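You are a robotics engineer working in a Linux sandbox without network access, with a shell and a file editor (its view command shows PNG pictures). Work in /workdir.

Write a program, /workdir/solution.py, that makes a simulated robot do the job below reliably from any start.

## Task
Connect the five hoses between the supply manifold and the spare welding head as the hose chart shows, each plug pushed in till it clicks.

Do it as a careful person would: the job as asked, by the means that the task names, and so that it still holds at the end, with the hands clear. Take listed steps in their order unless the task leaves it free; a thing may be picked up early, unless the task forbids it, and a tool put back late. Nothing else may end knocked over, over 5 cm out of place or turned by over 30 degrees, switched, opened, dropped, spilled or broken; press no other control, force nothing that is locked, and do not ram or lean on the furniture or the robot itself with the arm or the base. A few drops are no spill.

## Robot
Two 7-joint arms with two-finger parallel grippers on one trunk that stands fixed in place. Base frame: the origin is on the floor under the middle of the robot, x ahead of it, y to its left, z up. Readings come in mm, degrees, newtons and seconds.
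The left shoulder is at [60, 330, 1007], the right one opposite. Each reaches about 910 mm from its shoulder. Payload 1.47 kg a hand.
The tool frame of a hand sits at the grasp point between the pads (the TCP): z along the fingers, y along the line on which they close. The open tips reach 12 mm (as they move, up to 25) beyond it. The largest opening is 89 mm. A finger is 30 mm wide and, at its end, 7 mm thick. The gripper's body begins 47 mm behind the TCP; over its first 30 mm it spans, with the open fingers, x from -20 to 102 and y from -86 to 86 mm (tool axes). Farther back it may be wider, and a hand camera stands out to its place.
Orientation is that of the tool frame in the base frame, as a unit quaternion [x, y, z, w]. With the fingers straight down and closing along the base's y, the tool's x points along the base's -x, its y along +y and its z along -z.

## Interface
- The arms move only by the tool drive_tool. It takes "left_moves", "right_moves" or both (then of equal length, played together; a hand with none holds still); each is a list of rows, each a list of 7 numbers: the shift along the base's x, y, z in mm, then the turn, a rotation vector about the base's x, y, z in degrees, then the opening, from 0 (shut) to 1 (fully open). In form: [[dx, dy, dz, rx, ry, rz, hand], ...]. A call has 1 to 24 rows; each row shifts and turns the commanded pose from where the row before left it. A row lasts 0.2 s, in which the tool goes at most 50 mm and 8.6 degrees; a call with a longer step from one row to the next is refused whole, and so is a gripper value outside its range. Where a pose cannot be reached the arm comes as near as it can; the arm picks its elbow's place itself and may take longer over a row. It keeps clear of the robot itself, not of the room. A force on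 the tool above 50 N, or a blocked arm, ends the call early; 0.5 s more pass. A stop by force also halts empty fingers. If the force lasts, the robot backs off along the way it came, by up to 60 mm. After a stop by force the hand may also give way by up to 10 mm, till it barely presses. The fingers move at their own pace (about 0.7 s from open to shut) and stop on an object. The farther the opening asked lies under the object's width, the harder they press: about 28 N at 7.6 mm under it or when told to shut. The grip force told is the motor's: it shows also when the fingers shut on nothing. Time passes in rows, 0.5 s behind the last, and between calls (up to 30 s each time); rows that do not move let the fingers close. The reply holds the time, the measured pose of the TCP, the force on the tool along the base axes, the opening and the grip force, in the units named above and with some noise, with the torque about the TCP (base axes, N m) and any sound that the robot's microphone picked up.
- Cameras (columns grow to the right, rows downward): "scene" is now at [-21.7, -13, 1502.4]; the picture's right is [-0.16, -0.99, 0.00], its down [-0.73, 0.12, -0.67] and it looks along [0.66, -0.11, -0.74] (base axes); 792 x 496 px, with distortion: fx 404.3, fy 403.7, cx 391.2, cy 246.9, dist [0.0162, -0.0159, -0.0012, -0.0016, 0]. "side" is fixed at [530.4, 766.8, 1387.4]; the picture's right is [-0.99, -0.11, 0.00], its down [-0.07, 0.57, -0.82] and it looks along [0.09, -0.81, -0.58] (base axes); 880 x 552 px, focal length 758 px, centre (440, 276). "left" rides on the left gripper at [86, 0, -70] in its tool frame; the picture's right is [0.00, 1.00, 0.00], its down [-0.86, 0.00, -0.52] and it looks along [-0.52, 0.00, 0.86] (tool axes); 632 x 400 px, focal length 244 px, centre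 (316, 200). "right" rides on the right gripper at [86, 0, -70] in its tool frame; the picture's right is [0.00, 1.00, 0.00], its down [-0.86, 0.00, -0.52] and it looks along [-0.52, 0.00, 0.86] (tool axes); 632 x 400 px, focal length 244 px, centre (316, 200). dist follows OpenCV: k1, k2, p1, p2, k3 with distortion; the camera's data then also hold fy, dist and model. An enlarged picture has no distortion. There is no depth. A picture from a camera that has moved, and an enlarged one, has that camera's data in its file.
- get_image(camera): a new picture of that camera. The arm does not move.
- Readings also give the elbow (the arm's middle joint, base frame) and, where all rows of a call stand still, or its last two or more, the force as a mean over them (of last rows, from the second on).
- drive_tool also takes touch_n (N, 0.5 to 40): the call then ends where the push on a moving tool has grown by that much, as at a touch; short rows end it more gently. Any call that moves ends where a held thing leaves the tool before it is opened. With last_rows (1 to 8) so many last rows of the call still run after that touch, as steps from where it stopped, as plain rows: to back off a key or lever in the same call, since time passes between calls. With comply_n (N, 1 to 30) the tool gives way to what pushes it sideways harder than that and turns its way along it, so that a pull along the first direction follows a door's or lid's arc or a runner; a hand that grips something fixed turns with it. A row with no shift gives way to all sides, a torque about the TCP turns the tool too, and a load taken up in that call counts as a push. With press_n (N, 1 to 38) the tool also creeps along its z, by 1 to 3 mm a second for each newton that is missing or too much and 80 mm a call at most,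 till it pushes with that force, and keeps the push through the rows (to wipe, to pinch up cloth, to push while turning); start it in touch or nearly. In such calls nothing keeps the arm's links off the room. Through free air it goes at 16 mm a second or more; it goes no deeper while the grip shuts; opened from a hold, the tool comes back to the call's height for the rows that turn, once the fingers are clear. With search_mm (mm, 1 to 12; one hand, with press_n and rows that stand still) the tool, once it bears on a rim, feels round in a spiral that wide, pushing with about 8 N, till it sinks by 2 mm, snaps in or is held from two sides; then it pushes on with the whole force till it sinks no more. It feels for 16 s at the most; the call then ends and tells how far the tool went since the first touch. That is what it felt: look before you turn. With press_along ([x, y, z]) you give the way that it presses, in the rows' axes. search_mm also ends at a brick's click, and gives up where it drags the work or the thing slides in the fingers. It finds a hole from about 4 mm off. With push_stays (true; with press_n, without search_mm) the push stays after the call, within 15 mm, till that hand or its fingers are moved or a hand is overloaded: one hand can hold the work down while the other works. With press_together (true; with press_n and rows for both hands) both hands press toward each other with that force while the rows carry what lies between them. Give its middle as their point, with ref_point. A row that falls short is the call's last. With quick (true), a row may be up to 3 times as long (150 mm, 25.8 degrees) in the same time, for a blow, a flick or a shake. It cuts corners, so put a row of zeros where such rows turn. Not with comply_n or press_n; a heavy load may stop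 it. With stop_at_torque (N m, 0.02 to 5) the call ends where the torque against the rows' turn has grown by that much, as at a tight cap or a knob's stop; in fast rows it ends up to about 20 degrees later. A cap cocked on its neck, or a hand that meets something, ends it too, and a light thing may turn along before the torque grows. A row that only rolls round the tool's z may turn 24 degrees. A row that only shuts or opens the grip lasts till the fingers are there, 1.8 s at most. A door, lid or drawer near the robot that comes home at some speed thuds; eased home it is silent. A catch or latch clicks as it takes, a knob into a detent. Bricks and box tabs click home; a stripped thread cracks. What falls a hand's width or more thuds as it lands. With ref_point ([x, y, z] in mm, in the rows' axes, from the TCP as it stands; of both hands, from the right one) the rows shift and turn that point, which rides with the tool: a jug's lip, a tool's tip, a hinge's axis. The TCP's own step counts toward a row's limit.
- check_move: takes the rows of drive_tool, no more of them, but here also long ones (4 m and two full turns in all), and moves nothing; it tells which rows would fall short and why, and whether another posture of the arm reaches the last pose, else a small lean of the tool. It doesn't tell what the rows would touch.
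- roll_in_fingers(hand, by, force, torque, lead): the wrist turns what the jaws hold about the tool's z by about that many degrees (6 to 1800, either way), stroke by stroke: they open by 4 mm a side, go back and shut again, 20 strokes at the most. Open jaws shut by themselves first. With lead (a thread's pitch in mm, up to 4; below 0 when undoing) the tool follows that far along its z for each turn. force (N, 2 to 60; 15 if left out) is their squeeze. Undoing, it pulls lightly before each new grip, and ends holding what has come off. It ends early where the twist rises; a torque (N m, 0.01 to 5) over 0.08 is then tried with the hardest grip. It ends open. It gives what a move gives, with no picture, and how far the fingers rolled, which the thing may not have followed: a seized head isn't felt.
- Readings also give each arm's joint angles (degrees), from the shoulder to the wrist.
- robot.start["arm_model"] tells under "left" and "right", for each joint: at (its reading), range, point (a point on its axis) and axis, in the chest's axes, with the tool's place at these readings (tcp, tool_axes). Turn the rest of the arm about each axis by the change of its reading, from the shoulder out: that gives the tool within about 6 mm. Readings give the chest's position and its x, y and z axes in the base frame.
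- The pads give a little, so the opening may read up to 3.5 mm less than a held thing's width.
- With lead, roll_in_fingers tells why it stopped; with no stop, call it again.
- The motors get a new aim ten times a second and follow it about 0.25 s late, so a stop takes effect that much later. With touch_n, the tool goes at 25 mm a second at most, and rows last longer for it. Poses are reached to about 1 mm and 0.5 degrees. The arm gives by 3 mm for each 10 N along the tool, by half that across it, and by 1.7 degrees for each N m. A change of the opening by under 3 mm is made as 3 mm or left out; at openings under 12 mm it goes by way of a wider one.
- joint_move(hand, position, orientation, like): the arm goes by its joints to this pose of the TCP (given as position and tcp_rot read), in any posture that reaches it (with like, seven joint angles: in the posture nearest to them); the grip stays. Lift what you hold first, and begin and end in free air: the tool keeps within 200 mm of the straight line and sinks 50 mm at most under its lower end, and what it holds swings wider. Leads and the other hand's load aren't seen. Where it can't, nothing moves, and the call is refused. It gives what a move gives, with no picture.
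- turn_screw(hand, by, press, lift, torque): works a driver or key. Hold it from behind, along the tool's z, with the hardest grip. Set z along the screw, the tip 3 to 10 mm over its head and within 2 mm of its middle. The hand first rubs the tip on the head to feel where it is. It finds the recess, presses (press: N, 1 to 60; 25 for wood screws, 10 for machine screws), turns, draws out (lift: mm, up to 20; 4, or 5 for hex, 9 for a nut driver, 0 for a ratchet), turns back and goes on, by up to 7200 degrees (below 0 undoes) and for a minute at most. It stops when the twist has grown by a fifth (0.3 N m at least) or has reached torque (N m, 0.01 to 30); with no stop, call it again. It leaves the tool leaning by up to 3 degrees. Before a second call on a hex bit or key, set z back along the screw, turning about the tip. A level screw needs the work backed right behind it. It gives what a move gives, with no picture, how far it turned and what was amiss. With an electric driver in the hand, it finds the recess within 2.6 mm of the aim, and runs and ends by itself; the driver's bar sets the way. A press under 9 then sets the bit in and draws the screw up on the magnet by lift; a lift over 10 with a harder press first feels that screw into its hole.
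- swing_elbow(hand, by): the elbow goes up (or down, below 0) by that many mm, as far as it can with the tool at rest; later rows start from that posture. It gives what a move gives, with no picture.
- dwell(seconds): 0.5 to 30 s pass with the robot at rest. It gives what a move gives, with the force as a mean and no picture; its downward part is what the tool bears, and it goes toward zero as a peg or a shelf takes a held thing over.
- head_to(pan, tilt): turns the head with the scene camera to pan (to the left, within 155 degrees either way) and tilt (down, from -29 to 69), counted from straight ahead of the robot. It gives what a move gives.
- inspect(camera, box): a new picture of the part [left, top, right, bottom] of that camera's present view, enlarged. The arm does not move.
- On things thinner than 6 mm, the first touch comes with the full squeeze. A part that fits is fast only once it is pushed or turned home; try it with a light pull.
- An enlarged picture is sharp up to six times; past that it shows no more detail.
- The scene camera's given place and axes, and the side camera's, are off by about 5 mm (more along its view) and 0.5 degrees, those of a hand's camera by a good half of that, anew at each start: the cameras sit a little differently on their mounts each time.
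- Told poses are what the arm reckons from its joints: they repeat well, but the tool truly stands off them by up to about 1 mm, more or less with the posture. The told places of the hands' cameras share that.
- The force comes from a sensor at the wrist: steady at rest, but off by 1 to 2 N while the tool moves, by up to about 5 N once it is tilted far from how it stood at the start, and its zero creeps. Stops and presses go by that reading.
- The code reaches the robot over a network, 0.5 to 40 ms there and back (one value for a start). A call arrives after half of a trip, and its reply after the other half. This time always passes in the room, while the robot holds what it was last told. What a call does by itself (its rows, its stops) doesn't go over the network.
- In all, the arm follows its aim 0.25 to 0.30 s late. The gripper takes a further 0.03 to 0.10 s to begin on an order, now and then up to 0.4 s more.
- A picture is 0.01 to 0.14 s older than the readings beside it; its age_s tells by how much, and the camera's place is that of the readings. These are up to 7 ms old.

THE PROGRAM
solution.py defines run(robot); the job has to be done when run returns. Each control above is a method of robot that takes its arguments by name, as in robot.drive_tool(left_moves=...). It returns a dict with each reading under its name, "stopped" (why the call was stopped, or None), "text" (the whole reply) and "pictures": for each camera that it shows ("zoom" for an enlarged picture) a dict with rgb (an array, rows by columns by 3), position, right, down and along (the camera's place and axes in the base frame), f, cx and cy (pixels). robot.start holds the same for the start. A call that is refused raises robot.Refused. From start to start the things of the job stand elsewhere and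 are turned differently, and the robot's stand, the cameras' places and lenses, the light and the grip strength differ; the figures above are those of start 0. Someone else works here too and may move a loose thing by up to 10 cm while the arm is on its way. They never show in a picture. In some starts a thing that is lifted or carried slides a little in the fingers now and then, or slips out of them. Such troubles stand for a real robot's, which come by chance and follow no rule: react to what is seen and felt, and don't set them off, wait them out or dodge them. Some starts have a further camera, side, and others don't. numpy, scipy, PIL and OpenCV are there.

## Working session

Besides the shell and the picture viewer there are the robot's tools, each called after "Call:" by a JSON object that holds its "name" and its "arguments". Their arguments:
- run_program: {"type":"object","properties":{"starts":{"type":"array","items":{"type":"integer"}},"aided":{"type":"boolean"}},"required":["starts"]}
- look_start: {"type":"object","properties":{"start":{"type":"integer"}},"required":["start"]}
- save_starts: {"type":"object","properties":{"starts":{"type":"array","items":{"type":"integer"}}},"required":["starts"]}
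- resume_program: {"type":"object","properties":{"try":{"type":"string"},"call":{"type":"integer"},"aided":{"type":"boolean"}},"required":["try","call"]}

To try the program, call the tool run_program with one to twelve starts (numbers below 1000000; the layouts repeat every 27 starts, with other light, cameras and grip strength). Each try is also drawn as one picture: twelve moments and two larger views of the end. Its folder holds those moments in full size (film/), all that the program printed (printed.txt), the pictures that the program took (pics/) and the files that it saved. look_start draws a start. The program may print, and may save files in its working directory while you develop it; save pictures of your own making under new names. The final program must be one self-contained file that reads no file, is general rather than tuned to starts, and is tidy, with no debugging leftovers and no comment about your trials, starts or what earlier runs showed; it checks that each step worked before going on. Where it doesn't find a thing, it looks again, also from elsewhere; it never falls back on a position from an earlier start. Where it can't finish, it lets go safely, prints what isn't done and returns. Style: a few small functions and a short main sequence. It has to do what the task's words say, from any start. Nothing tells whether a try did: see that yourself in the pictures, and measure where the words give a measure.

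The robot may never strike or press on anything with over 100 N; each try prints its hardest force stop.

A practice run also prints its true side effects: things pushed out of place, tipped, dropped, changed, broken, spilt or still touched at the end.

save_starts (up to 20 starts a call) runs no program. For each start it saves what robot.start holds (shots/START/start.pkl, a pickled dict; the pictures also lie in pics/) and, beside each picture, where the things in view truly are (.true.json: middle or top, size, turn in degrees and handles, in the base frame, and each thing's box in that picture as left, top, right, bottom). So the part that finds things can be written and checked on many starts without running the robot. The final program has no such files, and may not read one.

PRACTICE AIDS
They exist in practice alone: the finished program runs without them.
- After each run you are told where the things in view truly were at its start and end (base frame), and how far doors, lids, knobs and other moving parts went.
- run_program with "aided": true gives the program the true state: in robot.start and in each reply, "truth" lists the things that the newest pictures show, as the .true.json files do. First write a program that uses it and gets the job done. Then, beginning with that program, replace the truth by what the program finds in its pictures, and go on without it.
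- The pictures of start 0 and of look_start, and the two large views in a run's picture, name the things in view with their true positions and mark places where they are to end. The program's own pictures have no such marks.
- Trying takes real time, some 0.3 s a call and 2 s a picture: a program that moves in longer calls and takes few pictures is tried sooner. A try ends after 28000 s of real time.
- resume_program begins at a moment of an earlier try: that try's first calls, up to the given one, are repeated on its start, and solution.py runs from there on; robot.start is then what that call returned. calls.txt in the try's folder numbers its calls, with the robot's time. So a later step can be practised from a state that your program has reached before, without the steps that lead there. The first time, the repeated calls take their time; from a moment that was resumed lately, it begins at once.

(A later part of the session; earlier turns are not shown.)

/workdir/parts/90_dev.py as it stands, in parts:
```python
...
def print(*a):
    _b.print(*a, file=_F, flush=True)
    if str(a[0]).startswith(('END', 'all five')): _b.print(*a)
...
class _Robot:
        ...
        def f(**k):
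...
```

```bash
cd /workdir && python3 tmp/ov2.py 031 2>&1 | cut -c1-220 | head -220
```

```text
start0: | #26 t32 blue l HOSE !#28no place to grip blue hose where i !! | #33 t41 blue l HOSE !#35no place to grip blue hose where i !! | #40 t50 blue l HOSE >H !#72right did not arrive  S + S + | #119 t298 red r  >P + +
start1: | #26 t33 blue l  >P S + + | #83 t188 red r  >P + S + | #138 t343 yellow r  >P + S + | #193 t500 green l  >P + + | #248 t652 white r  >P + + | check all five hoses are connected
start2: | #26 t34 yellow r HOSE >H [: thud, thud']] S + + | #96 t254 blue l HOSE >H + S + | #171 t474 red r HOSE >H !#200red does not hang still !#207left does not see red !#215left does not see red + + | #276 t764 green
start4: | #26 t33 yellow l  >P + + | #79 t181 red r HOSE >H !#108red does not hang still S + S + | #175 t450 blue l HOSE >H !#192right does not see blue !#199right does not see blue !#207right does not see blue + S + | #
start5: | #26 t33 red r  >P + + | #79 t181 blue l HOSE >H S + S + | #157 t412 yellow r  >P + S + | #212 t568 green l HOSE >H + S + | #286 t804 white r  >P + S + | check all five hoses are connected
start8: | #26 t36 yellow l  >P + + | #79 t184 blue l  >P + + | #134 t342 red r HOSE >H S + + | #209 t560 green l  >P S + + | #264 t718 white r  >P S + + | check all five hoses are connected
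start13: | #26 t33 red r  >P + + | #79 t180 blue l HOSE >H + S + | #150 t397 yellow r HOSE >H S + + | #221 t608 green l HOSE >H + S + | #294 t821 white r  >P S + + | check g1.4 g1.4 all five hoses are connected
start16: | #26 t33 blue l HOSE >H S + S + | #99 t267 red r HOSE >H S + S + | #170 t483 yellow r  >P S + + | #225 t639 green l HOSE >H [: thud']] !#267left does not see green S + S + | #309 t891 white r  >P S + S - g2.6 +
start17: | #26 t36 red r  >P + S + | #80 t184 yellow r  >P + S + | #135 t339 green l  >P !#144something lies under left hand !! | #151 t368 green l  >P !#160something lies under left hand !! | #168 t398 green l HOSE >H +
start19: | #26 t32 yellow r HOSE >H !#43left does not see yellow !#50left does not see yellow !#58left does not see yellow !#66left does not see yellow !#74left does not see yellow !#81left does not see yellow !#83hangin
start21: | #26 t32 yellow l  >P + S + | #81 t184 red r HOSE >H S + S + | #153 t402 blue l  >H + S + | #225 t626 green l HOSE >H + S + | #298 t850 white r  >P + + | check all five hoses are connected
start22: | #26 t34 blue l HOSE >H + + | #96 t250 yellow r HOSE >H [: thud']] - [: thud']] + gNon | #184 t489 yellow l  >P S + | #212 t554 red r HOSE >H + + | #285 t766 green l  >P S + + | #340 t921 white r  >P S + - gNon
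```

```bash
cd /workdir && python3 tmp/ov2.py 031 0 2 4 16 17 19 22 2>&1; cat tmp/sh.sh
```

```text
start0:
  #26 t32 blue l HOSE !#28no place to grip blue hose where i !!
  #33 t41 blue l HOSE !#35no place to grip blue hose where i !!
  #40 t50 blue l HOSE >H !#72right did not arrive  S + S +
  #119 t298 red r  >P + +
  #172 t448 yellow l  !#174no place to grip yellow hose where !!
  #179 t456 yellow l  !#181no place to grip yellow hose where !!
  #186 t465 yellow l  !#188no place to grip yellow hose where !!
  #193 t475 yellow r HOSE >H + +
  #263 t681 green l HOSE >H + S +
  #334 t895 white r  >P S + +
  check all five hoses are connected
start2:
  #26 t34 yellow r HOSE >H [: thud, thud']] S + +
  #96 t254 blue l HOSE >H + S +
  #171 t474 red r HOSE >H !#200red does not hang still !#207left does not see red !#215left does not see red + +
  #276 t764 green l HOSE >H + +
  check
  #356 t999 white r  >P !#362right does not see white !!
  check
  #377 t1025 white r  >P !#387closed to 0.0 mm  !!
  check
  #405 t1080 white r  >P !#412right does not see white !!
  check
  #429 t1123 white r  >P !#435right does not see white !!
  check
  #450 t1155 white l  >P !#456left does not see white !!
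  check
  #471 t1182 white l  >P !#477left does not see white !!
  check
  #493 t1210 white r  >P !#500right does not see white !!
  check
  #517 t1253 white r  >P !#524right does not see white !!
  check
  #541 t1294 white r  >P !#548right does not see white !!
  check
  #565 t1338 white r  >P !#572right does not see white !!
  check
  #589 t1380 white r  >P !#596right does not see white !!
  check
  #613 t1423 white r  >P !#620right does not see white !!
  check
  #637 t1467 white r  >P !#643right does not see white !!
  check
  #659 t1500 white l  >P !#665left does not see white !!
  check
  #681 t1535 white l  >P !#687left does not see white !!
  check
  #702 t1563 white r  >P !#709right does not see white !!
  check
start4:
  #26 t33 yellow l  >P + +
  #79 t181 red r HOSE >H !#108red does not hang still S + S +
  #175 t450 blue l HOSE >H !#192right does not see blue !#199right does not see blue !#207right does not see blue + S +
  #272 t744 green l HOSE >H !#281left did not arrive  !! !#283left did not arrive 
  #289 t778 green l HOSE !#291no place to grip green hose where  !!
  #296 t786 green l HOSE !#298no place to grip green hose where  !!
  #303 t795 green l HOSE !#305no place to grip green hose where  !!
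  #310 t803 white r  >P S + S +
  #368 t971 green l HOSE !#370no place to grip green hose where  !!
  #375 t978 green l HOSE >H !#384left did not arrive  !! !#386left did not arrive 
  #393 t1017 green l  >H !#400closed to 14.0 mm  !!
  #407 t1044 green l  >H !#416left did not arrive  !! !#418left did not arrive 
  #424 t1083 green l  !#426no place to grip green hose where  !!
  #431 t1091 green l  !#433no place to grip green hose where  !!
  #438 t1100 green l  !#440no place to grip green hose where  !!
  #445 t1109 green l  !#447no place to grip green hose where  !!
  #452 t1117 green l  !#454no place to grip green hose where  !!
  #459 t1127 green l  !#461no place to grip green hose where  !!
  #466 t1136 green l  !#468no place to grip green hose where  !!
  #473 t1145 green l  >H !#478something lies under left hand !!
  #486 t1174 green l  >P !#495something lies under left hand !!
  #503 t1208 green l  >H !#508something lies under left hand !!
  #516 t1238 green l  >H S + S +
  check g1.8 g2.0 all five hoses are connected
start16:
  #26 t33 blue l HOSE >H S + S +
  #99 t267 red r HOSE >H S + S +
  #170 t483 yellow r  >P S + +
  #225 t639 green l HOSE >H [: thud']] !#267left does not see green S + S +
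  #309 t891 white r  >P S + S - g2.6 +
  check g1.6 g1.2 all five hoses are connected
start17:
  #26 t36 red r  >P + S +
  #80 t184 yellow r  >P + S +
  #135 t339 green l  >P !#144something lies under left hand !!
  #151 t368 green l  >P !#160something lies under left hand !!
  #168 t398 green l HOSE >H + +
  #243 t618 blue l HOSE >H + +
  #313 t833 white r  >P S + S +
  check all five hoses are connected
start19:
  #26 t32 yellow r HOSE >H !#43left does not see yellow !#50left does not see yellow !#58left does not see yellow !#66left does not see yellow !#74left does not see yellow !#81left does not see yellow !#83hanging yellow cannot be taken !!
  #97 t261 yellow r HOSE >H !#135right does not see yellow + S +
  #177 t501 red r HOSE >P !#198left does not see red !#205left does not see red !#212left does not see red S + +
  #253 t706 blue l HOSE >H !#291left does not see blue + S +
  #332 t941 green l HOSE >H + +
  #406 t1158 white r  >P + +
  check all five hoses are connected
start22:
  #26 t34 blue l HOSE >H + +
  #96 t250 yellow r HOSE >H [: thud']] - [: thud']] + gNon
  #184 t489 yellow l  >P S +
  #212 t554 red r HOSE >H + +
  #285 t766 green l  >P S + +
  #340 t921 white r  >P S + - gNon
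  #404 t1100 white l  REDO [: pop']] S S + S +
  check all five hoses are connected
#!/bin/bash
# tmp/sh.sh RUN from to : calls of a log, short
awk -v a=$2 -v b=$3 '{ if (match($0,/^ +[.#][0-9]+/)) { n=substr($0,RSTART,RLENGTH); gsub(/[ .#]/,"",n); n+=0 } if (n>=a && n<=b) print }' runs/$1/log.txt | sed -e 's/^ *//; s/the commanded pose.*//; s/stopped in row/st/; s/\.0\b//g; s/, /,/g; s/  */ /g' | if [ -z "$4" ]; then sed -e 's/ q\[[^]]*\]//'; else cat; fi | cut -c1-${W:-190}
```

```bash
cd /workdir && tmp/sh.sh 031_start2 26 62; echo; tmp/sh.sh 031_start0 385 400
```

```text
.26 inspect scene p10 
#26 t34 best_spot -> Spot(7.5 yellow right->HOSE [ 650. -316.] az90 tilt0 None) hang364 covered {'green','white','blue','yellow'}
.27 t38 r n9 d[ 270.9 164.3 -113.2] -> [611.2,-316,887.2] F[0.3,-0.2,-0.7] gap88.7 
.28 get_image right p11 
#28 t38 confirm_spot -> Spot(9.2 yellow right->HOSE [ 652. -284.] az90 tilt0 None) hang396 
.29 t42 r n14 d[ 40.8 32. -17.2] -> [651.8,-283.6,870] F[0.4,0.3,0.1] gap24.9 
.30 t45 r n4 d[ 0.2 -0.4 -60. ] T7 -> [652.1,-283.8,810.5] F[-0.1,-0.2,-0.1] gap24.9 
.31 t49 r n24 d[ -0.1 -0.2 -49.9] T4 -> [652.8,-283.9,765.6] F[-0.5,0,0.5] gap24.9 ['st 20 (right hand): TOUCH; 
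.32 t50 r n1 d[0. 0. 0.] -> [652.8,-284,765.7] F[-0.5,0,0.1] gap24.9 
.33 t51 r n1 d[0. 0. 0.] -> [652.9,-284,765.5] F[-0.2,-0.1,-0.2] gap5.5 
.34 t53 r n3 d[ 0. 0. 25.] T7 -> [652.4,-284,790.2] F[0,0.1,-1.3] gap5.5 
.35 t57 r n10 d[-42.4 0. 79.8] T7 -> [610.3,-283.8,869.8] F[-0.2,0.1,-0.6] gap5.5 
.36 t67 r n24 d[ -0.3 0. 230.2] T7 -> [610.2,-283.7,1100.9] F[0.1,-0.1,-0.5] gap5.5 
#37 t77 SOUND ['heard: thud,thud']
.37 t77 r n24 d[ -0.1 167.1 168. ] T7 -> [610.1,-115.3,1268.5] F[0,-0.7,-0.5] gap5.5 ['heard: thud,thud']
.38 t82 r n11 d[-0.1 76.6 77. ] T7 -> [609.9,-38.8,1346.1] F[0,-0.6,-0.5] gap5.5 
.39 dwell None [('y',[741,81,1335],56),('y',[653,12,955],5),('w',[330,-253,7],90),('w',[537,-216,7],90)]
.40 t90 l n15 d[ 97.2 -386. 226. ] -> [437.5,94,1227.1] F[0,0.2,-0.3] gap88.7 
.41 inspect left p12 [('y',[742,81,1334],55),('y',[657,12,955],5),('w',[330,-253,7],90),('w',[537,-216,7],90)]
.42 t93 l n7 d[190.9 67.7 -90.8] -> [627.9,161.3,1135.9] F[0.4,-0.1,-0.2] gap88.7 
.43 inspect left p13 [('y',[742,80,1334],55),('y',[656,12,955],5),('w',[330,-253,7],90),('w',[537,-216,7],90)]
#43 t93 fit_sleeve -> Plug([655.7 11.3 961.1] yaw88.5 pitch-78.6 0.81) ERR [-0.3 0.4 0.2] tilt 5
.44 t96 l n7 d[-101.2 -71.3 25.9] -> [527.2,91.2,1161.4] F[-0.2,0.3,-0.2] gap88.7 
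.45 inspect left p14 [('y',[742,80,1333],55),('y',[656,12,955],5),('w',[330,-253,7],90),('w',[537,-216,7],90)]
.46 t99 l n7 d[147. 50. -50.] -> [673,138.8,1112.9] F[0,0,-0.2] gap88.7 
.47 inspect left p15 [('y',[738,84,1333],55),('y',[655,13,955],5),('w',[330,-253,7],90),('w',[537,-216,7],90)]
#47 t99 fit_sleeve -> Plug([654.7 11.7 961.1] yaw64.7 pitch-84.1 0.92) ERR [-0. -0.8 0.2] tilt 5
.48 t101 l n4 d[ -36.7 -35.1 -115.8] -> [637.2,105,997.1] F[-0.5,-0.7,0.1] gap45.2 
.49 t105 l n9 d[ 13.7 -76.4 -23.1] T7 -> [650.8,28.5,973.5] F[-0.4,-0.9,-0.3] gap45.2 
.50 t106 l n1 d[0. 0. 0.] -> [650.9,28.4,973.4] F[-0.4,-0.8,-0.4] gap13.7 
.51 t116 l n24 d[-20.4 35.8 -46.7] T7 -> [630.1,64.3,927.3] F[0.3,-0.2,0.1] gap13.7 
.51 t116 r n24 d[ 0.1 -30.6 -233.1] T7 -> [610.1,-69.8,1112.9] F[0.1,-0.2,0] gap5.5 
.52 t126 l n24 d[-20.4 35.8 -46.7] T7 -> [607.6,100.6,882.6] F[0.3,0.2,0] gap13.7 
.52 t126 r n24 d[ 0.1 -30.6 -233.1] T7 -> [610.4,-101.4,880.5] F[-0.2,-0.5,0.1] gap5.5 
.53 t127 r n1 d[0. 0. 0.] -> [610.4,-101.4,880.5] F[-0.3,-0.4,-0.1] gap24.3 
.54 t132 r n10 d[ 0. 0. 90.] T7 -> [610.3,-101,970.5] F[0,-0.2,-0.3] gap24.3 
.55 t135 r n12 d[-270.3 -379. 29.5] -> [340.9,-480.2,999.8] F[-0.1,-0.1,0] gap88.7 
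.56 t145 l n24 d[ 1. -24.2 235. ] T7 -> [607.3,76.6,1117.7] F[-1.2,-0.1,-0.6] gap13.7 
.57 t155 l n24 d[ 1. -24.2 235. ] T7 -> [607.5,52.6,1352.7] F[-1,-0.5,-0.9] gap13.7 
.58 t161 l n12 d[ 0.5 -12.1 117.5] T7 -> [607.2,40.5,1470.2] F[-1.3,-0.8,-0.7] gap13.7 
.59 dwell None [('y',[550,52,913],8),('y',[624,24,1477],152),('w',[330,-253,7],90),('w',[537,-216,7],90)]
.60 t170 r n15 d[ 93.5 389.5 226.8] -> [433.1,-90.9,1226.3] F[-0.4,-0.4,0] gap88.7 
.61 inspect right p16 [('y',[563,53,911],6),('y',[624,24,1477],152),('w',[330,-253,7],90),('w',[537,-216,7],90)]
.62 t172 r n7 d[192.6 -69.1 -90. ] -> [624.9,-158,1137.2] F[0.1,0.1,0.1] gap88.7 

.385 t1040 r n2 d[ 3.7 -0.6 -0.9] -> [683.9,-256.9,819.4] F[0.6,-0.2,0.2] gap13.9 
.386 t1044 r n14 d[14. -0. 0.] T9 -> [695.3,-256.7,818.6] F[-0.6,0.3,0.2] gap13.9 ['st 14 (right hand): TOUCH; 
.387 t1046 r n8 d[0. 0. 0.] P29 -> [706,-256.7,819.5] F[-27.4,0.5,-0.7] gap13.9 ['heard: snap']
.388 t1048 r n5 d[0. 0. 0.] P1 -> [705.2,-256.7,819.4] F[-2,0.1,-8.4] gap13.9 
#388 t1048 push_home -> True 
.389 t1050 r n1 d[0. 0. 0.] -> [705.5,-256.6,819.9] F[0.3,0,0.8] gap24.8 
.390 t1054 r n9 d[-17.2 0.3 88.3] T7 -> [689.3,-256.4,911.3] F[0.5,-0.1,0.7] gap24.8 
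.391 t1057 r n11 d[-349.3 -223.6 88.7] -> [338.7,-479.9,1000] F[0.5,0,0.6] gap88.3 
.392 t1059 joint_move right 
.393 inspect scene p85 [('b',[717,-64,798],92),('w',[716,172,798],90)]
.394 inspect scene p86 [('b',[717,-64,798],92),('w',[716,172,798],90)]
#394 t1059 best_spot -> None covered {'green','white','red','blue','yellow'}
.395 t1062 l n11 d[ 315.8 -258.8 -105.9] -> [655.8,221.7,893.1] F[0.3,-0.2,0.3] gap88.3 
.396 inspect left p87 [('b',[717,-64,798],92),('w',[716,172,798],90)]
#396 t1062 seat_gap -> -0.5999999999999588 
#396 t1062 seat_gap -> -0.19999999999999218 
#396 t1062 seat_gap -> -0.4000000000000732 
#396 t1062 seat_gap -> -0.40000000000003055 
#396 t1062 seat_gap -> 1.1999999999999424 
.397 t1066 l n11 d[-315.8 258.3 106.9] -> [340.4,479.1,1000.4] F[0.2,-0.2,0.3] gap88.3 
.398 t1069 r n12 d[ 317.9 319.5 -105.4] -> [657.1,-160.7,894.6] F[0.3,-0.3,0.8] gap88.3 
.399 inspect right p88 [('b',[717,-64,798],92),('w',[716,172,798],90)]
#399 t1069 seat_gap -> 0.20000000000002416 
#399 t1069 seat_gap -> -0.20000000000000995 
#399 t1069 seat_gap -> -0.3999999999999915 
#399 t1069 seat_gap -> -0.3999999999999915 
#399 t1069 seat_gap -> -0.39999999999994884 
.400 t1073 r n12 d[-317.1 -319.3 105.4] -> [340.1,-480.4,1000.3] F[0.5,0,0.6] gap88.3 
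all five hoses are connected
END calls 400 clock 1072.6 real 2214
```

View /workdir/runs/031_start2/film.png

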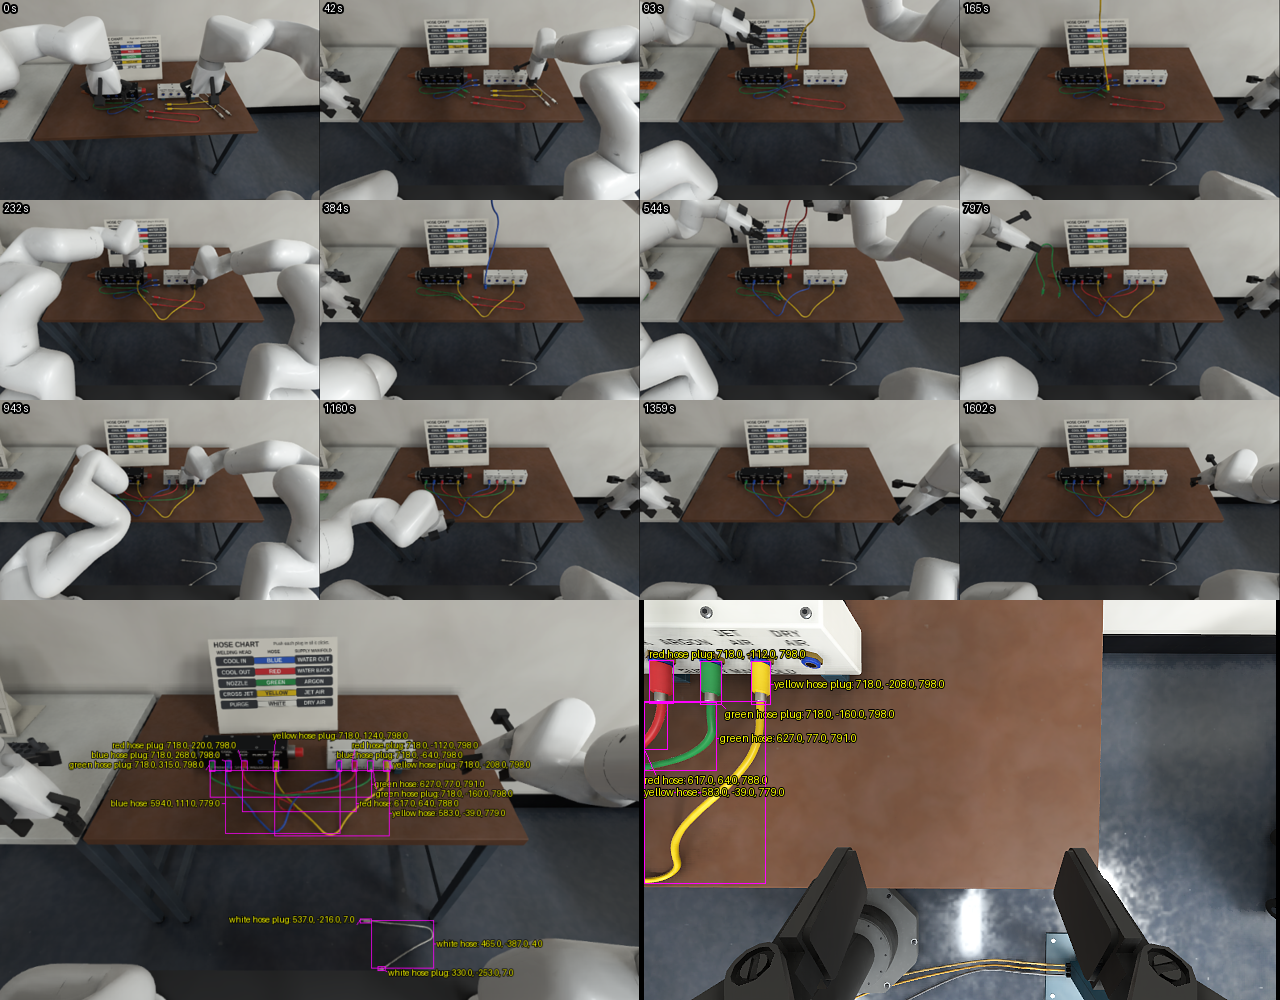

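```bash
cd /workdir && ls runs/031_start2/pics | head -30; python3 - <<'E'
from PIL import Image
import glob
fs=sorted(glob.glob('runs/031_start2/pics/*.png'))
print(fs[8:16])
a=[Image.open(f) for f in fs if f.split('/')[-1][:3] in ('010','011','012')]
print([x.size for x in a])
W=sum(x.size[0] for x in a); H=max(x.size[1] for x in a)
im=Image.new('RGB',(W,H)); x0=0
for x in a: im.paste(x,(x0,0)); x0+=x.size[0]
im.save('tmp/a.png')
E
cat parts/30_plugs.py
```

```text
000_left.json
000_left.png
000_right.json
000_right.png
000_scene.json
000_scene.png
000_side.json
000_side.png
002_scene.json
002_scene.png
009_zoom.json
009_zoom.png
010_zoom.json
010_zoom.png
012_left.json
012_left.png
015_zoom.json
015_zoom.png
017_zoom.json
017_zoom.png
022_right.json
022_right.png
024_zoom.json
024_zoom.png
027_zoom.json
027_zoom.png
030_zoom.json
030_zoom.png
031_zoom.json
031_zoom.png
['runs/031_start2/pics/015_zoom.png', 'runs/031_start2/pics/017_zoom.png', 'runs/031_start2/pics/022_right.png', 'runs/031_start2/pics/024_zoom.png', 'runs/031_start2/pics/027_zoom.png', 'runs/031_start2/pics/030_zoom.png', 'runs/031_start2/pics/031_zoom.png', 'runs/031_start2/pics/034_right.png']
[(792, 498), (632, 400)]


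def find_plugs(pictures, colour, points, axes, least=0.72):
    """Plugs of a colour on a grid of points (2 mm apart in each level) and along any of the axes, best first."""
    blob = np.min([ndimage.gaussian_filter(picture.read(colour, points), 2.2, axes=(0, 1)) for picture in pictures], 0)
    peaks = points[(blob > least) & (blob > ndimage.maximum_filter(blob, 5) - 0.03)
                   & (ndimage.uniform_filter(blob, 25, axes=(0, 1)) < 0.55)]
    peaks = peaks[::len(peaks) * len(axes) // 100000 + 1]
    centres, axes = np.broadcast_arrays(peaks[:, None], axes)
    parts = [(colour, [-11, -6, 0, 6, 11], [-5.5, -5, 0, 5, 5.5], 0.6), (colour, [-8, 0, 8], [-10.5, 10.5], -0.35),
             ("metal", [19, 22, 25], [0], 0.15), ("metal", [-18], [0], 0.1), (colour, [-20, 20], [-7.5, 7.5], -0.25),
             (colour, [-27, -32, -37], [-1.5, 1.5], 0.2), (colour, [33, 38], [-1.5, 1.5], -0.2)]
    scores = np.mean([sum(weight * picture.read(layer, around(centres, axes, grid(along, across), picture.origin - centres)).mean(-1)
                          for layer, along, across, weight in parts) for picture in pictures], 0)
    plugs = []
    while scores.size and scores.max() > least:
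        i, j = np.unravel_index(scores.argmax(), scores.shape)
        plugs.append(Plug(centres[i, j], axes[i, j], scores[i, j]))
        scores[np.linalg.norm(peaks - peaks[i], axis=1) < 12] = 0
    return plugs


def fit_sleeve(pictures, colour, plug, gripped=False):
    """The plug moved till its sleeve fits the outline in the pictures; the score is the share of edges that agree.

    Fingers leave only the sleeve's front and its two rims in sight, so a gripped plug is shifted but not turned.
    """
    sides = [(along, 7.03 * side, 0, 0, side) for along in np.linspace(10 if gripped else -11, 12.5, 7) for side in (1, -1)]
    rims = [(13.85 * end, across * side, np.sqrt(6.4 ** 2 - across ** 2), end, 0)
            for end, across in ((1, 5.2), (1, 5.7), (-1, 5.3), (-1, 2), (-1, 0.7)) for side in (1, -1)]
    along, aside, height, end, side = np.array(sides + rims).T[..., None]
    origins = np.array([picture.origin for picture in pictures])[:, None]
    centre, axis = plug.centre, plug.axis
    for reach, layers in ((6, [colour]), (3, [colour]), (1.2, "rgb"), (0.6, "rgb"), (0.6, "rgb")):
        across = unit(np.cross(origins - centre, axis))
        facing = np.sign(dot(origins - centre, axis))  # the tip or the hose hides the middle of the nearer rim
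        points, outward = centre + facing * along * axis + aside * across, facing * end * axis + side * across
        points = points + height * np.sign(dot(points - origins, outward)) * np.cross(axis, across)
        steps = np.arange(-reach, reach, 0.02)
        lines = points[:, :, None] + steps[:, None] * outward[:, :, None]
        profiles = [[picture.read(layer, line) for picture, line in zip(pictures, lines)] for layer in layers]
        slopes = ndimage.gaussian_filter1d(profiles, 8 * reach, order=1, mode="nearest")
        shifts = steps[(np.linalg.norm(slopes, axis=0) if layers == "rgb" else -slopes[0]).argmax(-1), None]
        rays = unit(points - origins)
        normals = outward - dot(outward, rays) * rays
        effect = np.concatenate([normals, facing * along / 14 * normals * (not gripped)], -1).reshape(-1, 6)
        wanted = (shifts * dot(outward, normals)).ravel()
        change = np.zeros(6)
        for strictness in range(8):
            weighted = effect.T / (1 + ((effect @ change - wanted) / reach * strictness) ** 2)
            change = np.linalg.solve(weighted @ effect + 0.01 * reach ** 2 * np.eye(6), weighted @ wanted)
        centre, axis = centre + change[:3], unit(axis + change[3:] / 14)
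    return Plug(centre, axis, np.mean(abs(effect @ change - wanted) < 0.3))


def seat_gap(picture, colour, mouth, axis):
    """How far the plug in a port stands out from its seat, seen from above; None if the port is empty."""
    view = picture.origin - mouth
    backs = around(mouth - SLEEVE_LENGTH * axis, axis, grid(np.arange(-13, 3, 0.2), np.arange(-3, 3.1, 0.5)), view)
    body, inside, outside = (picture.read(colour, around(backs, axis, grid(along, [-5.7, 5.7]), view)).mean(-1)
                             for along in ([6, 11, 16, 21], [0.3, 0.7, 1.5, 3], [-0.3, -0.7, -1.5, -3]))
    scores = body * (inside - outside)
    return (mouth - backs[scores.argmax()]) @ axis - SLEEVE_LENGTH if scores.max() > 0.3 else None


def find_hose(picture, colour, points):
    """Places on a grid of points (2 mm apart) where the hose lies free, each with its direction."""
    ridge = ndimage.gaussian_filter(picture.read(colour, points), 1.5)
    crest = (ridge == ndimage.maximum_filter(ridge, (1, 5))) | (ridge == ndimage.maximum_filter(ridge, (5, 1)))
    centres, ways = np.broadcast_arrays(points[crest & (ridge > 0.45) & (ridge < 0.95), None], heading(np.arange(0, 180, 7.5)))
    scores = (picture.read(colour, around(centres, ways, grid(np.arange(-12, 13, 4), [-2, 2]))).mean(-1)
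              * picture.read("table", around(centres, ways, grid([-10, 0, 10], [-11, 11]))).mean(-1))
    pieces = np.flatnonzero(scores.max(1, initial=0) > 0.6)
    return [(centres[i, 0], ways[i, scores[i].argmax()]) for i in pieces[::len(pieces) // 60 + 1]]


def hose_pieces(pictures, colour, points):
    """Numbers for the unbroken lengths of a hose on a grid of points (2 mm apart), zero elsewhere."""
    labels = ndimage.label(np.max([picture.read(colour, points) for picture in pictures], 0) > 0.6)[0]
    long = [False] + [max(labels[box].shape) > 19 for box in ndimage.find_objects(labels)]
    return labels * np.array(long)[labels]


def cuts(upper, lower):
    """How often one hose lies across another, from the pieces of both."""
    return max(0, np.count_nonzero(np.unique(lower[ndimage.maximum_filter(upper, 7) > 0])) - 1)
```

View /workdir/tmp/a.png

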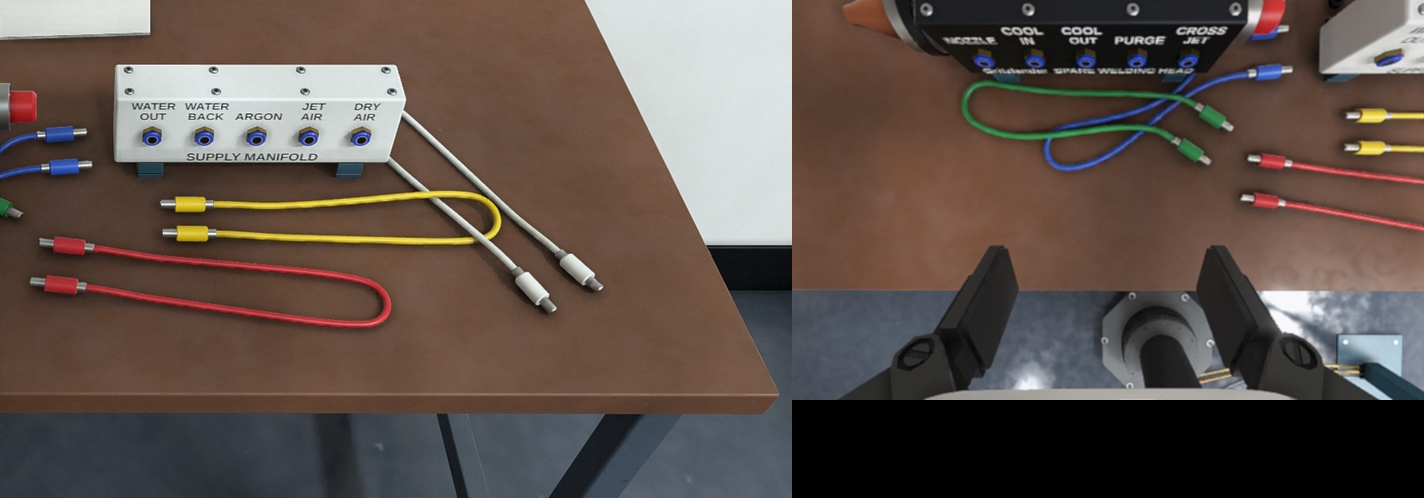

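```bash
cd /workdir && tmp/sh.sh 031_start0 366 384; echo; grep -h "seat_gap" runs/031_*/log.txt | awk '{printf "%.1f ", $NF}'; echo; tmp/sh.sh 031_start22 128 184
```

```text
.366 t998 l n24 d[-12.5 100.6 31.3] T7 -> [589.5,152.2,978.7] F[0.1,-0.4,0.2] gap13.9 
.366 t998 r n24 d[ -9.7 -98.6 -217.4] T7 -> [590.8,-235.2,1031.6] F[0.4,-0.1,0.5] gap13.9 
.367 t1001 l n5 d[-2.6 20.9 6.5] T7 -> [586.9,173.5,985.6] F[0.4,-0.4,0.2] gap13.9 
.367 t1001 r n5 d[ -2. -20.5 -45.3] T7 -> [589.1,-255.2,985.8] F[0.3,0.2,0.4] gap13.9 
.368 t1007 l n15 d[ 73.9 -1.1 -130.1] T7 -> [661.1,172.9,854.2] F[0.2,-0.2,0.1] gap13.9 
.368 t1007 r n15 d[ 74.5 -0.8 -128.4] T7 -> [664,-257.1,856.9] F[0.4,-0.1,0.2] gap13.9 
.369 t1010 l n4 d[ 4.7 -0.5 -38.7] T7 -> [665.3,171.3,815.7] F[0.2,-0.3,0.4] gap13.9 
.369 t1010 r n4 d[ 4.6 1.1 -39.5] T7 -> [669,-255.6,816.8] F[0.6,0,0.3] gap13.9 
.370 inspect left p83 [('b',[717,-64,798],92),('w',[686,-255,796],90),('w',[677,172,797],90)]
#370 t1010 fit_sleeve -> Plug([669.4 171.5 794.2] yaw-0.2 pitch0.1 0.88) ERR [-1.6 -0.5 -2.8] tilt 90
#370 t1010 recheck_plug -> Plug([ 2.2 -0.1 19.1] yaw0 pitch11.9 0.88) 
.371 t1011 l n4 d[19.9 1. -0.5] -> [684.6,172.7,814.8] F[0.1,-0.4,-0.3] gap13.9 
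.372 t1012 l n3 d[ 4.6 -0.4 0.4] -> [689.4,172,815.5] F[0.1,-0.4,0.1] gap13.9 
.373 t1015 l n14 d[14. -0. 0.] T9 -> [693.8,171.7,816.2] F[0,-0.3,0.6] gap13.9 ['st 9 (left hand): TOUCH; 
.374 t1018 l n2 d[0. 0. 0.] P12 -> [702.1,172,818] F[-1.3,-0.6,0] gap13.9 ['the left tool went since the first touch: [8.3,0.4,1.8]','st 2 (left hand): it sank and bears again,or is held fro
.375 t1020 l n8 d[0. 0. 0.] P29 -> [706.5,171.8,818.5] F[-31,5.5,5.9] gap13.9 
.376 t1022 l n8 d[0. 0. 0.] P29 -> [708.1,171.5,819.5] F[-31.7,5.3,4.3] gap13.9 
.377 t1025 l n8 d[0. 0. 0.] P29 -> [705,171.4,817] F[-32.3,5.6,6.6] gap13.9 
.378 t1027 l n8 d[0. 0. 0.] P29 -> [709.8,171.7,820.4] F[-31.2,5.1,3.1] gap13.6 ['heard: snap']
.379 t1028 l n5 d[0. 0. 0.] P1 -> [709,171.9,819.7] F[-1.2,-0.7,-5.1] gap13.6 
#379 t1028 push_home -> True 
.380 t1031 l n1 d[0. 0. 0.] -> [709.1,171.9,819.8] F[0.2,-0.2,0.4] gap24.8 
.381 t1035 l n10 d[-2.7 0.2 90. ] T7 -> [707.2,171.6,912.7] F[0.3,-0.2,0.2] gap24.8 
.382 t1038 l n13 d[-367.2 308.4 87.3] -> [340.1,479.1,999.3] F[0.6,-0.1,0.5] gap88.3 
.383 inspect right p84 [('b',[717,-64,798],92),('w',[686,-254,796],90),('w',[716,172,798],90)]
#383 t1038 fit_sleeve -> Plug([ 679.8 -255. 794.6] yaw-0.2 pitch-0.2 0.96) ERR [-0.2 -1. -1.5] tilt 90
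#383 t1038 recheck_plug -> Plug([ 6.2 -0.6 23.9] yaw-0 pitch11.5 0.96) 
.384 t1039 r n3 d[12.1 -1. 3.2] -> [681.4,-256,820.9] F[0.4,0.5,0.6] gap13.9 

-0.6 -0.2 -0.4 -0.4 1.2 0.2 -0.2 -0.4 -0.4 -0.4 -0.4 -0.4 -0.4 -1.2 -0.6 -0.0 0.0 -0.2 -0.4 -0.4 0.4 1.0 0.4 1.4 1.4 -0.4 0.2 0.4 0.2 0.2 2.6 -0.2 0.2 0.8 -0.2 1.6 1.2 0.4 0.6 0.2 0.2 0.0 -0.2 0.0 0.0 0.0 0.0 -0.6 -0.2 -0.2 -0.4 -0.2 -0.6 -0.2 -0.6 -0.2 -0.2 -0.2 0.0 -0.4 0.0 -0.2 -0.4 -0.0 -0.0 -0.6 -0.4 0.4 0.8 0.4 0.6 0.6 0.0 0.0 0.8 0.8 0.8 0.8 1.0 -1.0 -0.6 -0.8 -0.6 -1.2 1.0 1.8 0.6 2.0 1.0 0.2 0.4 0.2 0.2 -0.0 0.2 0.4 0.4 0.0 0.2 -0.0 -0.0 -0.4 -0.6 -0.8 -1.0 -0.6 -1.0 -0.8 -0.8 0.2 0.2 -0.0 -0.2 -0.4 
.128 t327 l n1 d[0. 0. 0.] -> [692.1,62.7,961.3] F[0.6,0.5,0.2] gap13.7 
.129 t337 l n24 d[-49.3 22.4 -48.8] T7 -> [641.4,84.1,913.2] F[0.8,0.4,-0.1] gap13.7 
.129 t337 r n24 d[ -0.1 -35.5 -235.8] T7 -> [609.9,-76.9,1039] F[-0.8,-0.5,-0.3] gap5.5 
.130 t344 l n16 d[-32.8 14.9 -32.5] T7 -> [607.5,98.5,881] F[0.5,0,-0.2] gap13.7 
.130 t344 r n16 d[ -0. -23.7 -157.2] T7 -> [610.1,-101.7,882] F[-0.6,0,0.3] gap5.5 
.131 t345 r n1 d[0. 0. 0.] -> [610,-101.6,882.3] F[-0.5,-0.2,0.2] gap25.6 
.132 t350 r n10 d[-0.5 -0.1 90. ] T7 -> [609,-101.4,972.1] F[-0.1,-0.1,-0.4] gap25.6 
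.133 t352 r n12 d[-269. -378.6 27.9] -> [339.1,-480.8,999.6] F[-0.7,-0.1,-0.4] gap88.7 
#134 t362 SOUND ['heard: thud']
.134 t362 l n24 d[ 1. -23.4 235.6] T7 -> [607.4,74.5,1117] F[0.3,0.2,-0.8] gap13.7 ['heard: thud']
.135 t372 l n24 d[ 1. -23.4 235.6] T7 -> [608.1,51.1,1351.5] F[0.7,-0.1,-0.8] gap13.7 
.136 t378 l n12 d[ 0.5 -11.7 117.8] T7 -> [607.2,39.1,1469.8] F[0.8,-0.1,-0.9] gap13.7 
.137 dwell None [('y',[622,24,1475],166),('y',[586,19,921],6)]
.138 t386 r n15 d[ 95.3 388.7 227. ] -> [436.2,-91.8,1225.8] F[-0.5,-0.3,0.3] gap88.7 
.139 inspect right p33 [('y',[622,24,1475],166),('y',[586,19,921],6)]
.140 t388 r n7 d[189.5 -69.6 -89.5] -> [625.7,-161.5,1135.4] F[-0.7,-1.2,0.6] gap88.7 
.141 inspect right p34 [('y',[622,24,1474],166),('y',[586,19,921],6)]
#141 t388 fit_sleeve -> Plug([587. 18.9 924.5] yaw-109.2 pitch-82 0.94) ERR [ 0.7 -0.9 -2.4] tilt 6
.142 t390 r n7 d[-167.7 101.7 -10.2] -> [457.9,-60.4,1125.7] F[-0.7,0.2,0.4] gap88.7 
.143 inspect right p35 [('y',[622,24,1474],166),('y',[586,19,921],6)]
.144 t392 r n7 d[147.6 -50.7 -50.9] -> [605.5,-109,1075.6] F[-0.7,-0.1,1.3] gap88.7 
.145 inspect right p36 [('y',[622,24,1475],166),('y',[586,19,921],6)]
#145 t392 fit_sleeve -> Plug([585.9 19.4 926. ] yaw-107.1 pitch-83 0.98) ERR [-0.4 -0.2 -0.9] tilt 6
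.146 t394 r n4 d[ -35.1 37.2 -110.1] -> [570.2,-72.5,964] F[-1,-0.8,0.9] gap44.8 
.147 t398 r n9 d[ 12.9 75.3 -24.5] T7 -> [582.7,2.8,939.8] F[-0.8,-0.6,1.3] gap44.8 
.148 t399 r n1 d[0. 0. 0.] -> [582.6,2.3,939.9] F[-0.7,-0.9,1.2] gap14.1 
.149 t409 l n24 d[ -11.9 40.9 -232.7] T7 -> [595.9,79.4,1236.7] F[0.7,0,-0.6] gap13.7 
.149 t409 r n24 d[ 1.3 -98.6 22. ] T7 -> [585.4,-96.1,961.8] F[-0.5,0.3,0.3] gap14.1 
.150 t419 l n24 d[ -11.9 40.9 -232.7] T7 -> [583.1,119.9,1003.9] F[0.5,-0.1,-0.3] gap13.7 
.150 t419 r n24 d[ 1.3 -98.6 22. ] T7 -> [587.7,-194.6,983.4] F[-0.4,0.1,-0.2] gap14.1 
.151 t421 l n3 d[ -1.5 5.1 -29.1] T7 -> [582.5,125,974.7] F[0.4,-0.1,-0.3] gap13.7 
.151 t421 r n3 d[ 0.2 -12.3 2.8] T7 -> [588.3,-207.2,986.2] F[-0.4,0.2,-0.4] gap14.1 
.152 t428 l n15 d[ 74.3 0.9 -129.4] T7 -> [657.4,126.5,845.6] F[0.7,0.2,0] gap13.7 
.152 t428 r n15 d[ 72. -0.1 -129.5] T7 -> [660.4,-206.3,857.4] F[-0.4,0,-0.2] gap14.1 
.153 t430 l n5 d[ 4.4 -0.6 -40.3] T7 -> [661.2,125.4,805.7] F[0.7,0.1,-0.1] gap13.7 
.153 t430 r n5 d[ 4.9 -1. -40.7] T7 -> [665.1,-207.5,816.7] F[-0.5,0.1,-0.3] gap14.1 
.154 inspect left p37 [('y',[679,125,795],121),('y',[682,-208,798],89)]
#154 t430 fit_sleeve -> Plug([676.6 125.5 792.1] yaw-0.3 pitch-0.1 0.62) ERR [ 3.6 0.5 -2.9] tilt 121
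#154 t430 recheck_plug -> Plug([ 6.8 -0.2 19.2] yaw0 pitch29.7 0.62) 
.155 t431 l n4 d[16.2 0.3 1.8] -> [678.3,126.9,807.9] F[0.1,-0.3,0.1] gap13.7 
.156 t432 l n2 d[ 3.1 -1.2 -0.4] -> [680.8,125.2,807.5] F[0.3,0.2,0.1] gap13.7 
.157 t435 l n14 d[14. -0. 0.] T9 -> [687.6,124.6,807] F[0,0.6,0.2] gap13.7 ['st 12 (left hand): TOUCH; 
.158 t437 l n8 d[0. 0. 0.] P29 -> [693.3,124.1,801.4] F[-25.6,3.3,-4.9] gap13.7 
.159 t439 l n8 d[0. 0. 0.] P29 -> [696,124.3,801.5] F[-26.6,2.9,-8.2] gap13.7 
.160 t442 l n8 d[0. 0. 0.] P29 -> [701.2,123.2,800.6] F[-29.6,2.7,-4] gap13.7 
.161 t444 l n8 d[0. 0. 0.] P29 -> [703.7,122.8,805.5] F[-29.4,3.3,-5] gap13.7 
.162 t446 l n8 d[0. 0. 0.] P29 -> [701.2,122.4,798.1] F[-31.4,2.3,-4] gap13.7 
.163 t448 l n8 d[0. 0. 0.] P29 -> [702.4,122.2,801.5] F[-29.4,1.7,-5.4] gap13.7 
.164 t450 l n5 d[0. 0. 0.] P1 -> [699.7,124.8,808.2] F[-3.4,-0.6,-1.6] gap13.7 
#164 t450 push_home -> False 
.165 t451 l n1 d[0. 0. 0.] -> [699.8,124.9,808.5] F[0.5,0.1,0] gap25.6 
.166 t455 l n9 d[-44.4 0.3 78.3] T7 -> [657.7,125.3,889] F[0.9,-0.2,0.1] gap25.6 
.167 t457 l n1 d[ 0. 0. 11.] -> [657.4,125.5,900.3] F[0.4,-0.1,-0.3] gap25.6 
#168 t460 SOUND ['heard: thud']
.168 t460 l n13 d[-317.4 354.5 99.7] -> [339.8,479.5,1001] F[0.5,0.2,-0.4] gap88.7 ['heard: thud']
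.169 inspect right p38 [('y',[682,-207,798],89)]
#169 t460 fit_sleeve -> Plug([ 674.9 -207.7 795.5] yaw-0.3 pitch-0 1.00) ERR [-1.1 -0.8 -2.5] tilt 89
#169 t460 recheck_plug -> Plug([ 5.4 0.2 22.5] yaw-0 pitch11.9 1.00) 
.170 t461 r n4 d[15.9 0.4 1.9] -> [681.1,-207.3,818.5] F[-0.6,0.1,-0.3] gap14.1 
.171 t462 r n2 d[3.9 0.2 0.1] -> [684.9,-207.1,818.8] F[-0.5,0.2,-0.2] gap14.1 
.172 t465 r n14 d[14. 0. 0.] T9 -> [693.4,-207.8,817.6] F[2.3,-0.1,-3.2] gap14.1 ['st 12 (right hand): TOUCH; 
.173 t467 r n8 d[0. 0. 0.] P29 -> [697.8,-207.5,818.6] F[-31.6,-5,3.5] gap14.1 
.174 t470 r n8 d[0. 0. 0.] P29 -> [699.9,-207.3,819.7] F[-30.3,-4.6,0.6] gap14.1 
.175 t472 r n8 d[0. 0. 0.] P29 -> [702.3,-207.5,816.1] F[-31.7,-5.1,1.8] gap14.1 ['heard: snap']
.176 t473 r n5 d[0. 0. 0.] P1 -> [701.5,-207.7,815.3] F[2,-1.2,-8.2] gap14.1 
#176 t473 push_home -> True 
.177 t475 r n1 d[0. 0. 0.] -> [701.6,-207.6,815.6] F[-0.6,-0.1,-0.1] gap24.9 
.178 t480 r n9 d[-23.2 0.4 87. ] T7 -> [678.4,-206.9,907.3] F[-0.6,-0.3,0] gap24.9 
.179 t483 r n12 d[-338.4 -273.1 92.7] -> [341.1,-480.4,999.1] F[-0.5,0.1,0.1] gap88.7 
.180 t486 l n11 d[ 317.8 -257.6 -110.4] -> [658.1,222.3,890.5] F[0.2,0.1,0.7] gap88.7 
.181 inspect left p39 [('y',[718,-208,797],92)]
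#181 t486 seat_gap -> None 
.182 t489 l n11 d[-318.1 257.7 109.5] -> [339.3,479,1000.3] F[0.8,0.2,0.3] gap88.7 
.183 inspect scene p40 [('y',[718,-208,797],92)]
.184 inspect scene p41 [('y',[718,-208,797],92)]
#184 t489 best_spot -> Spot(5.6 yellow left->plug [653. 85.] az45 tilt12 Plug([656. 88. 747.] yaw45 pitch0 0.81)) hang520 covered {'red','blue'}
```

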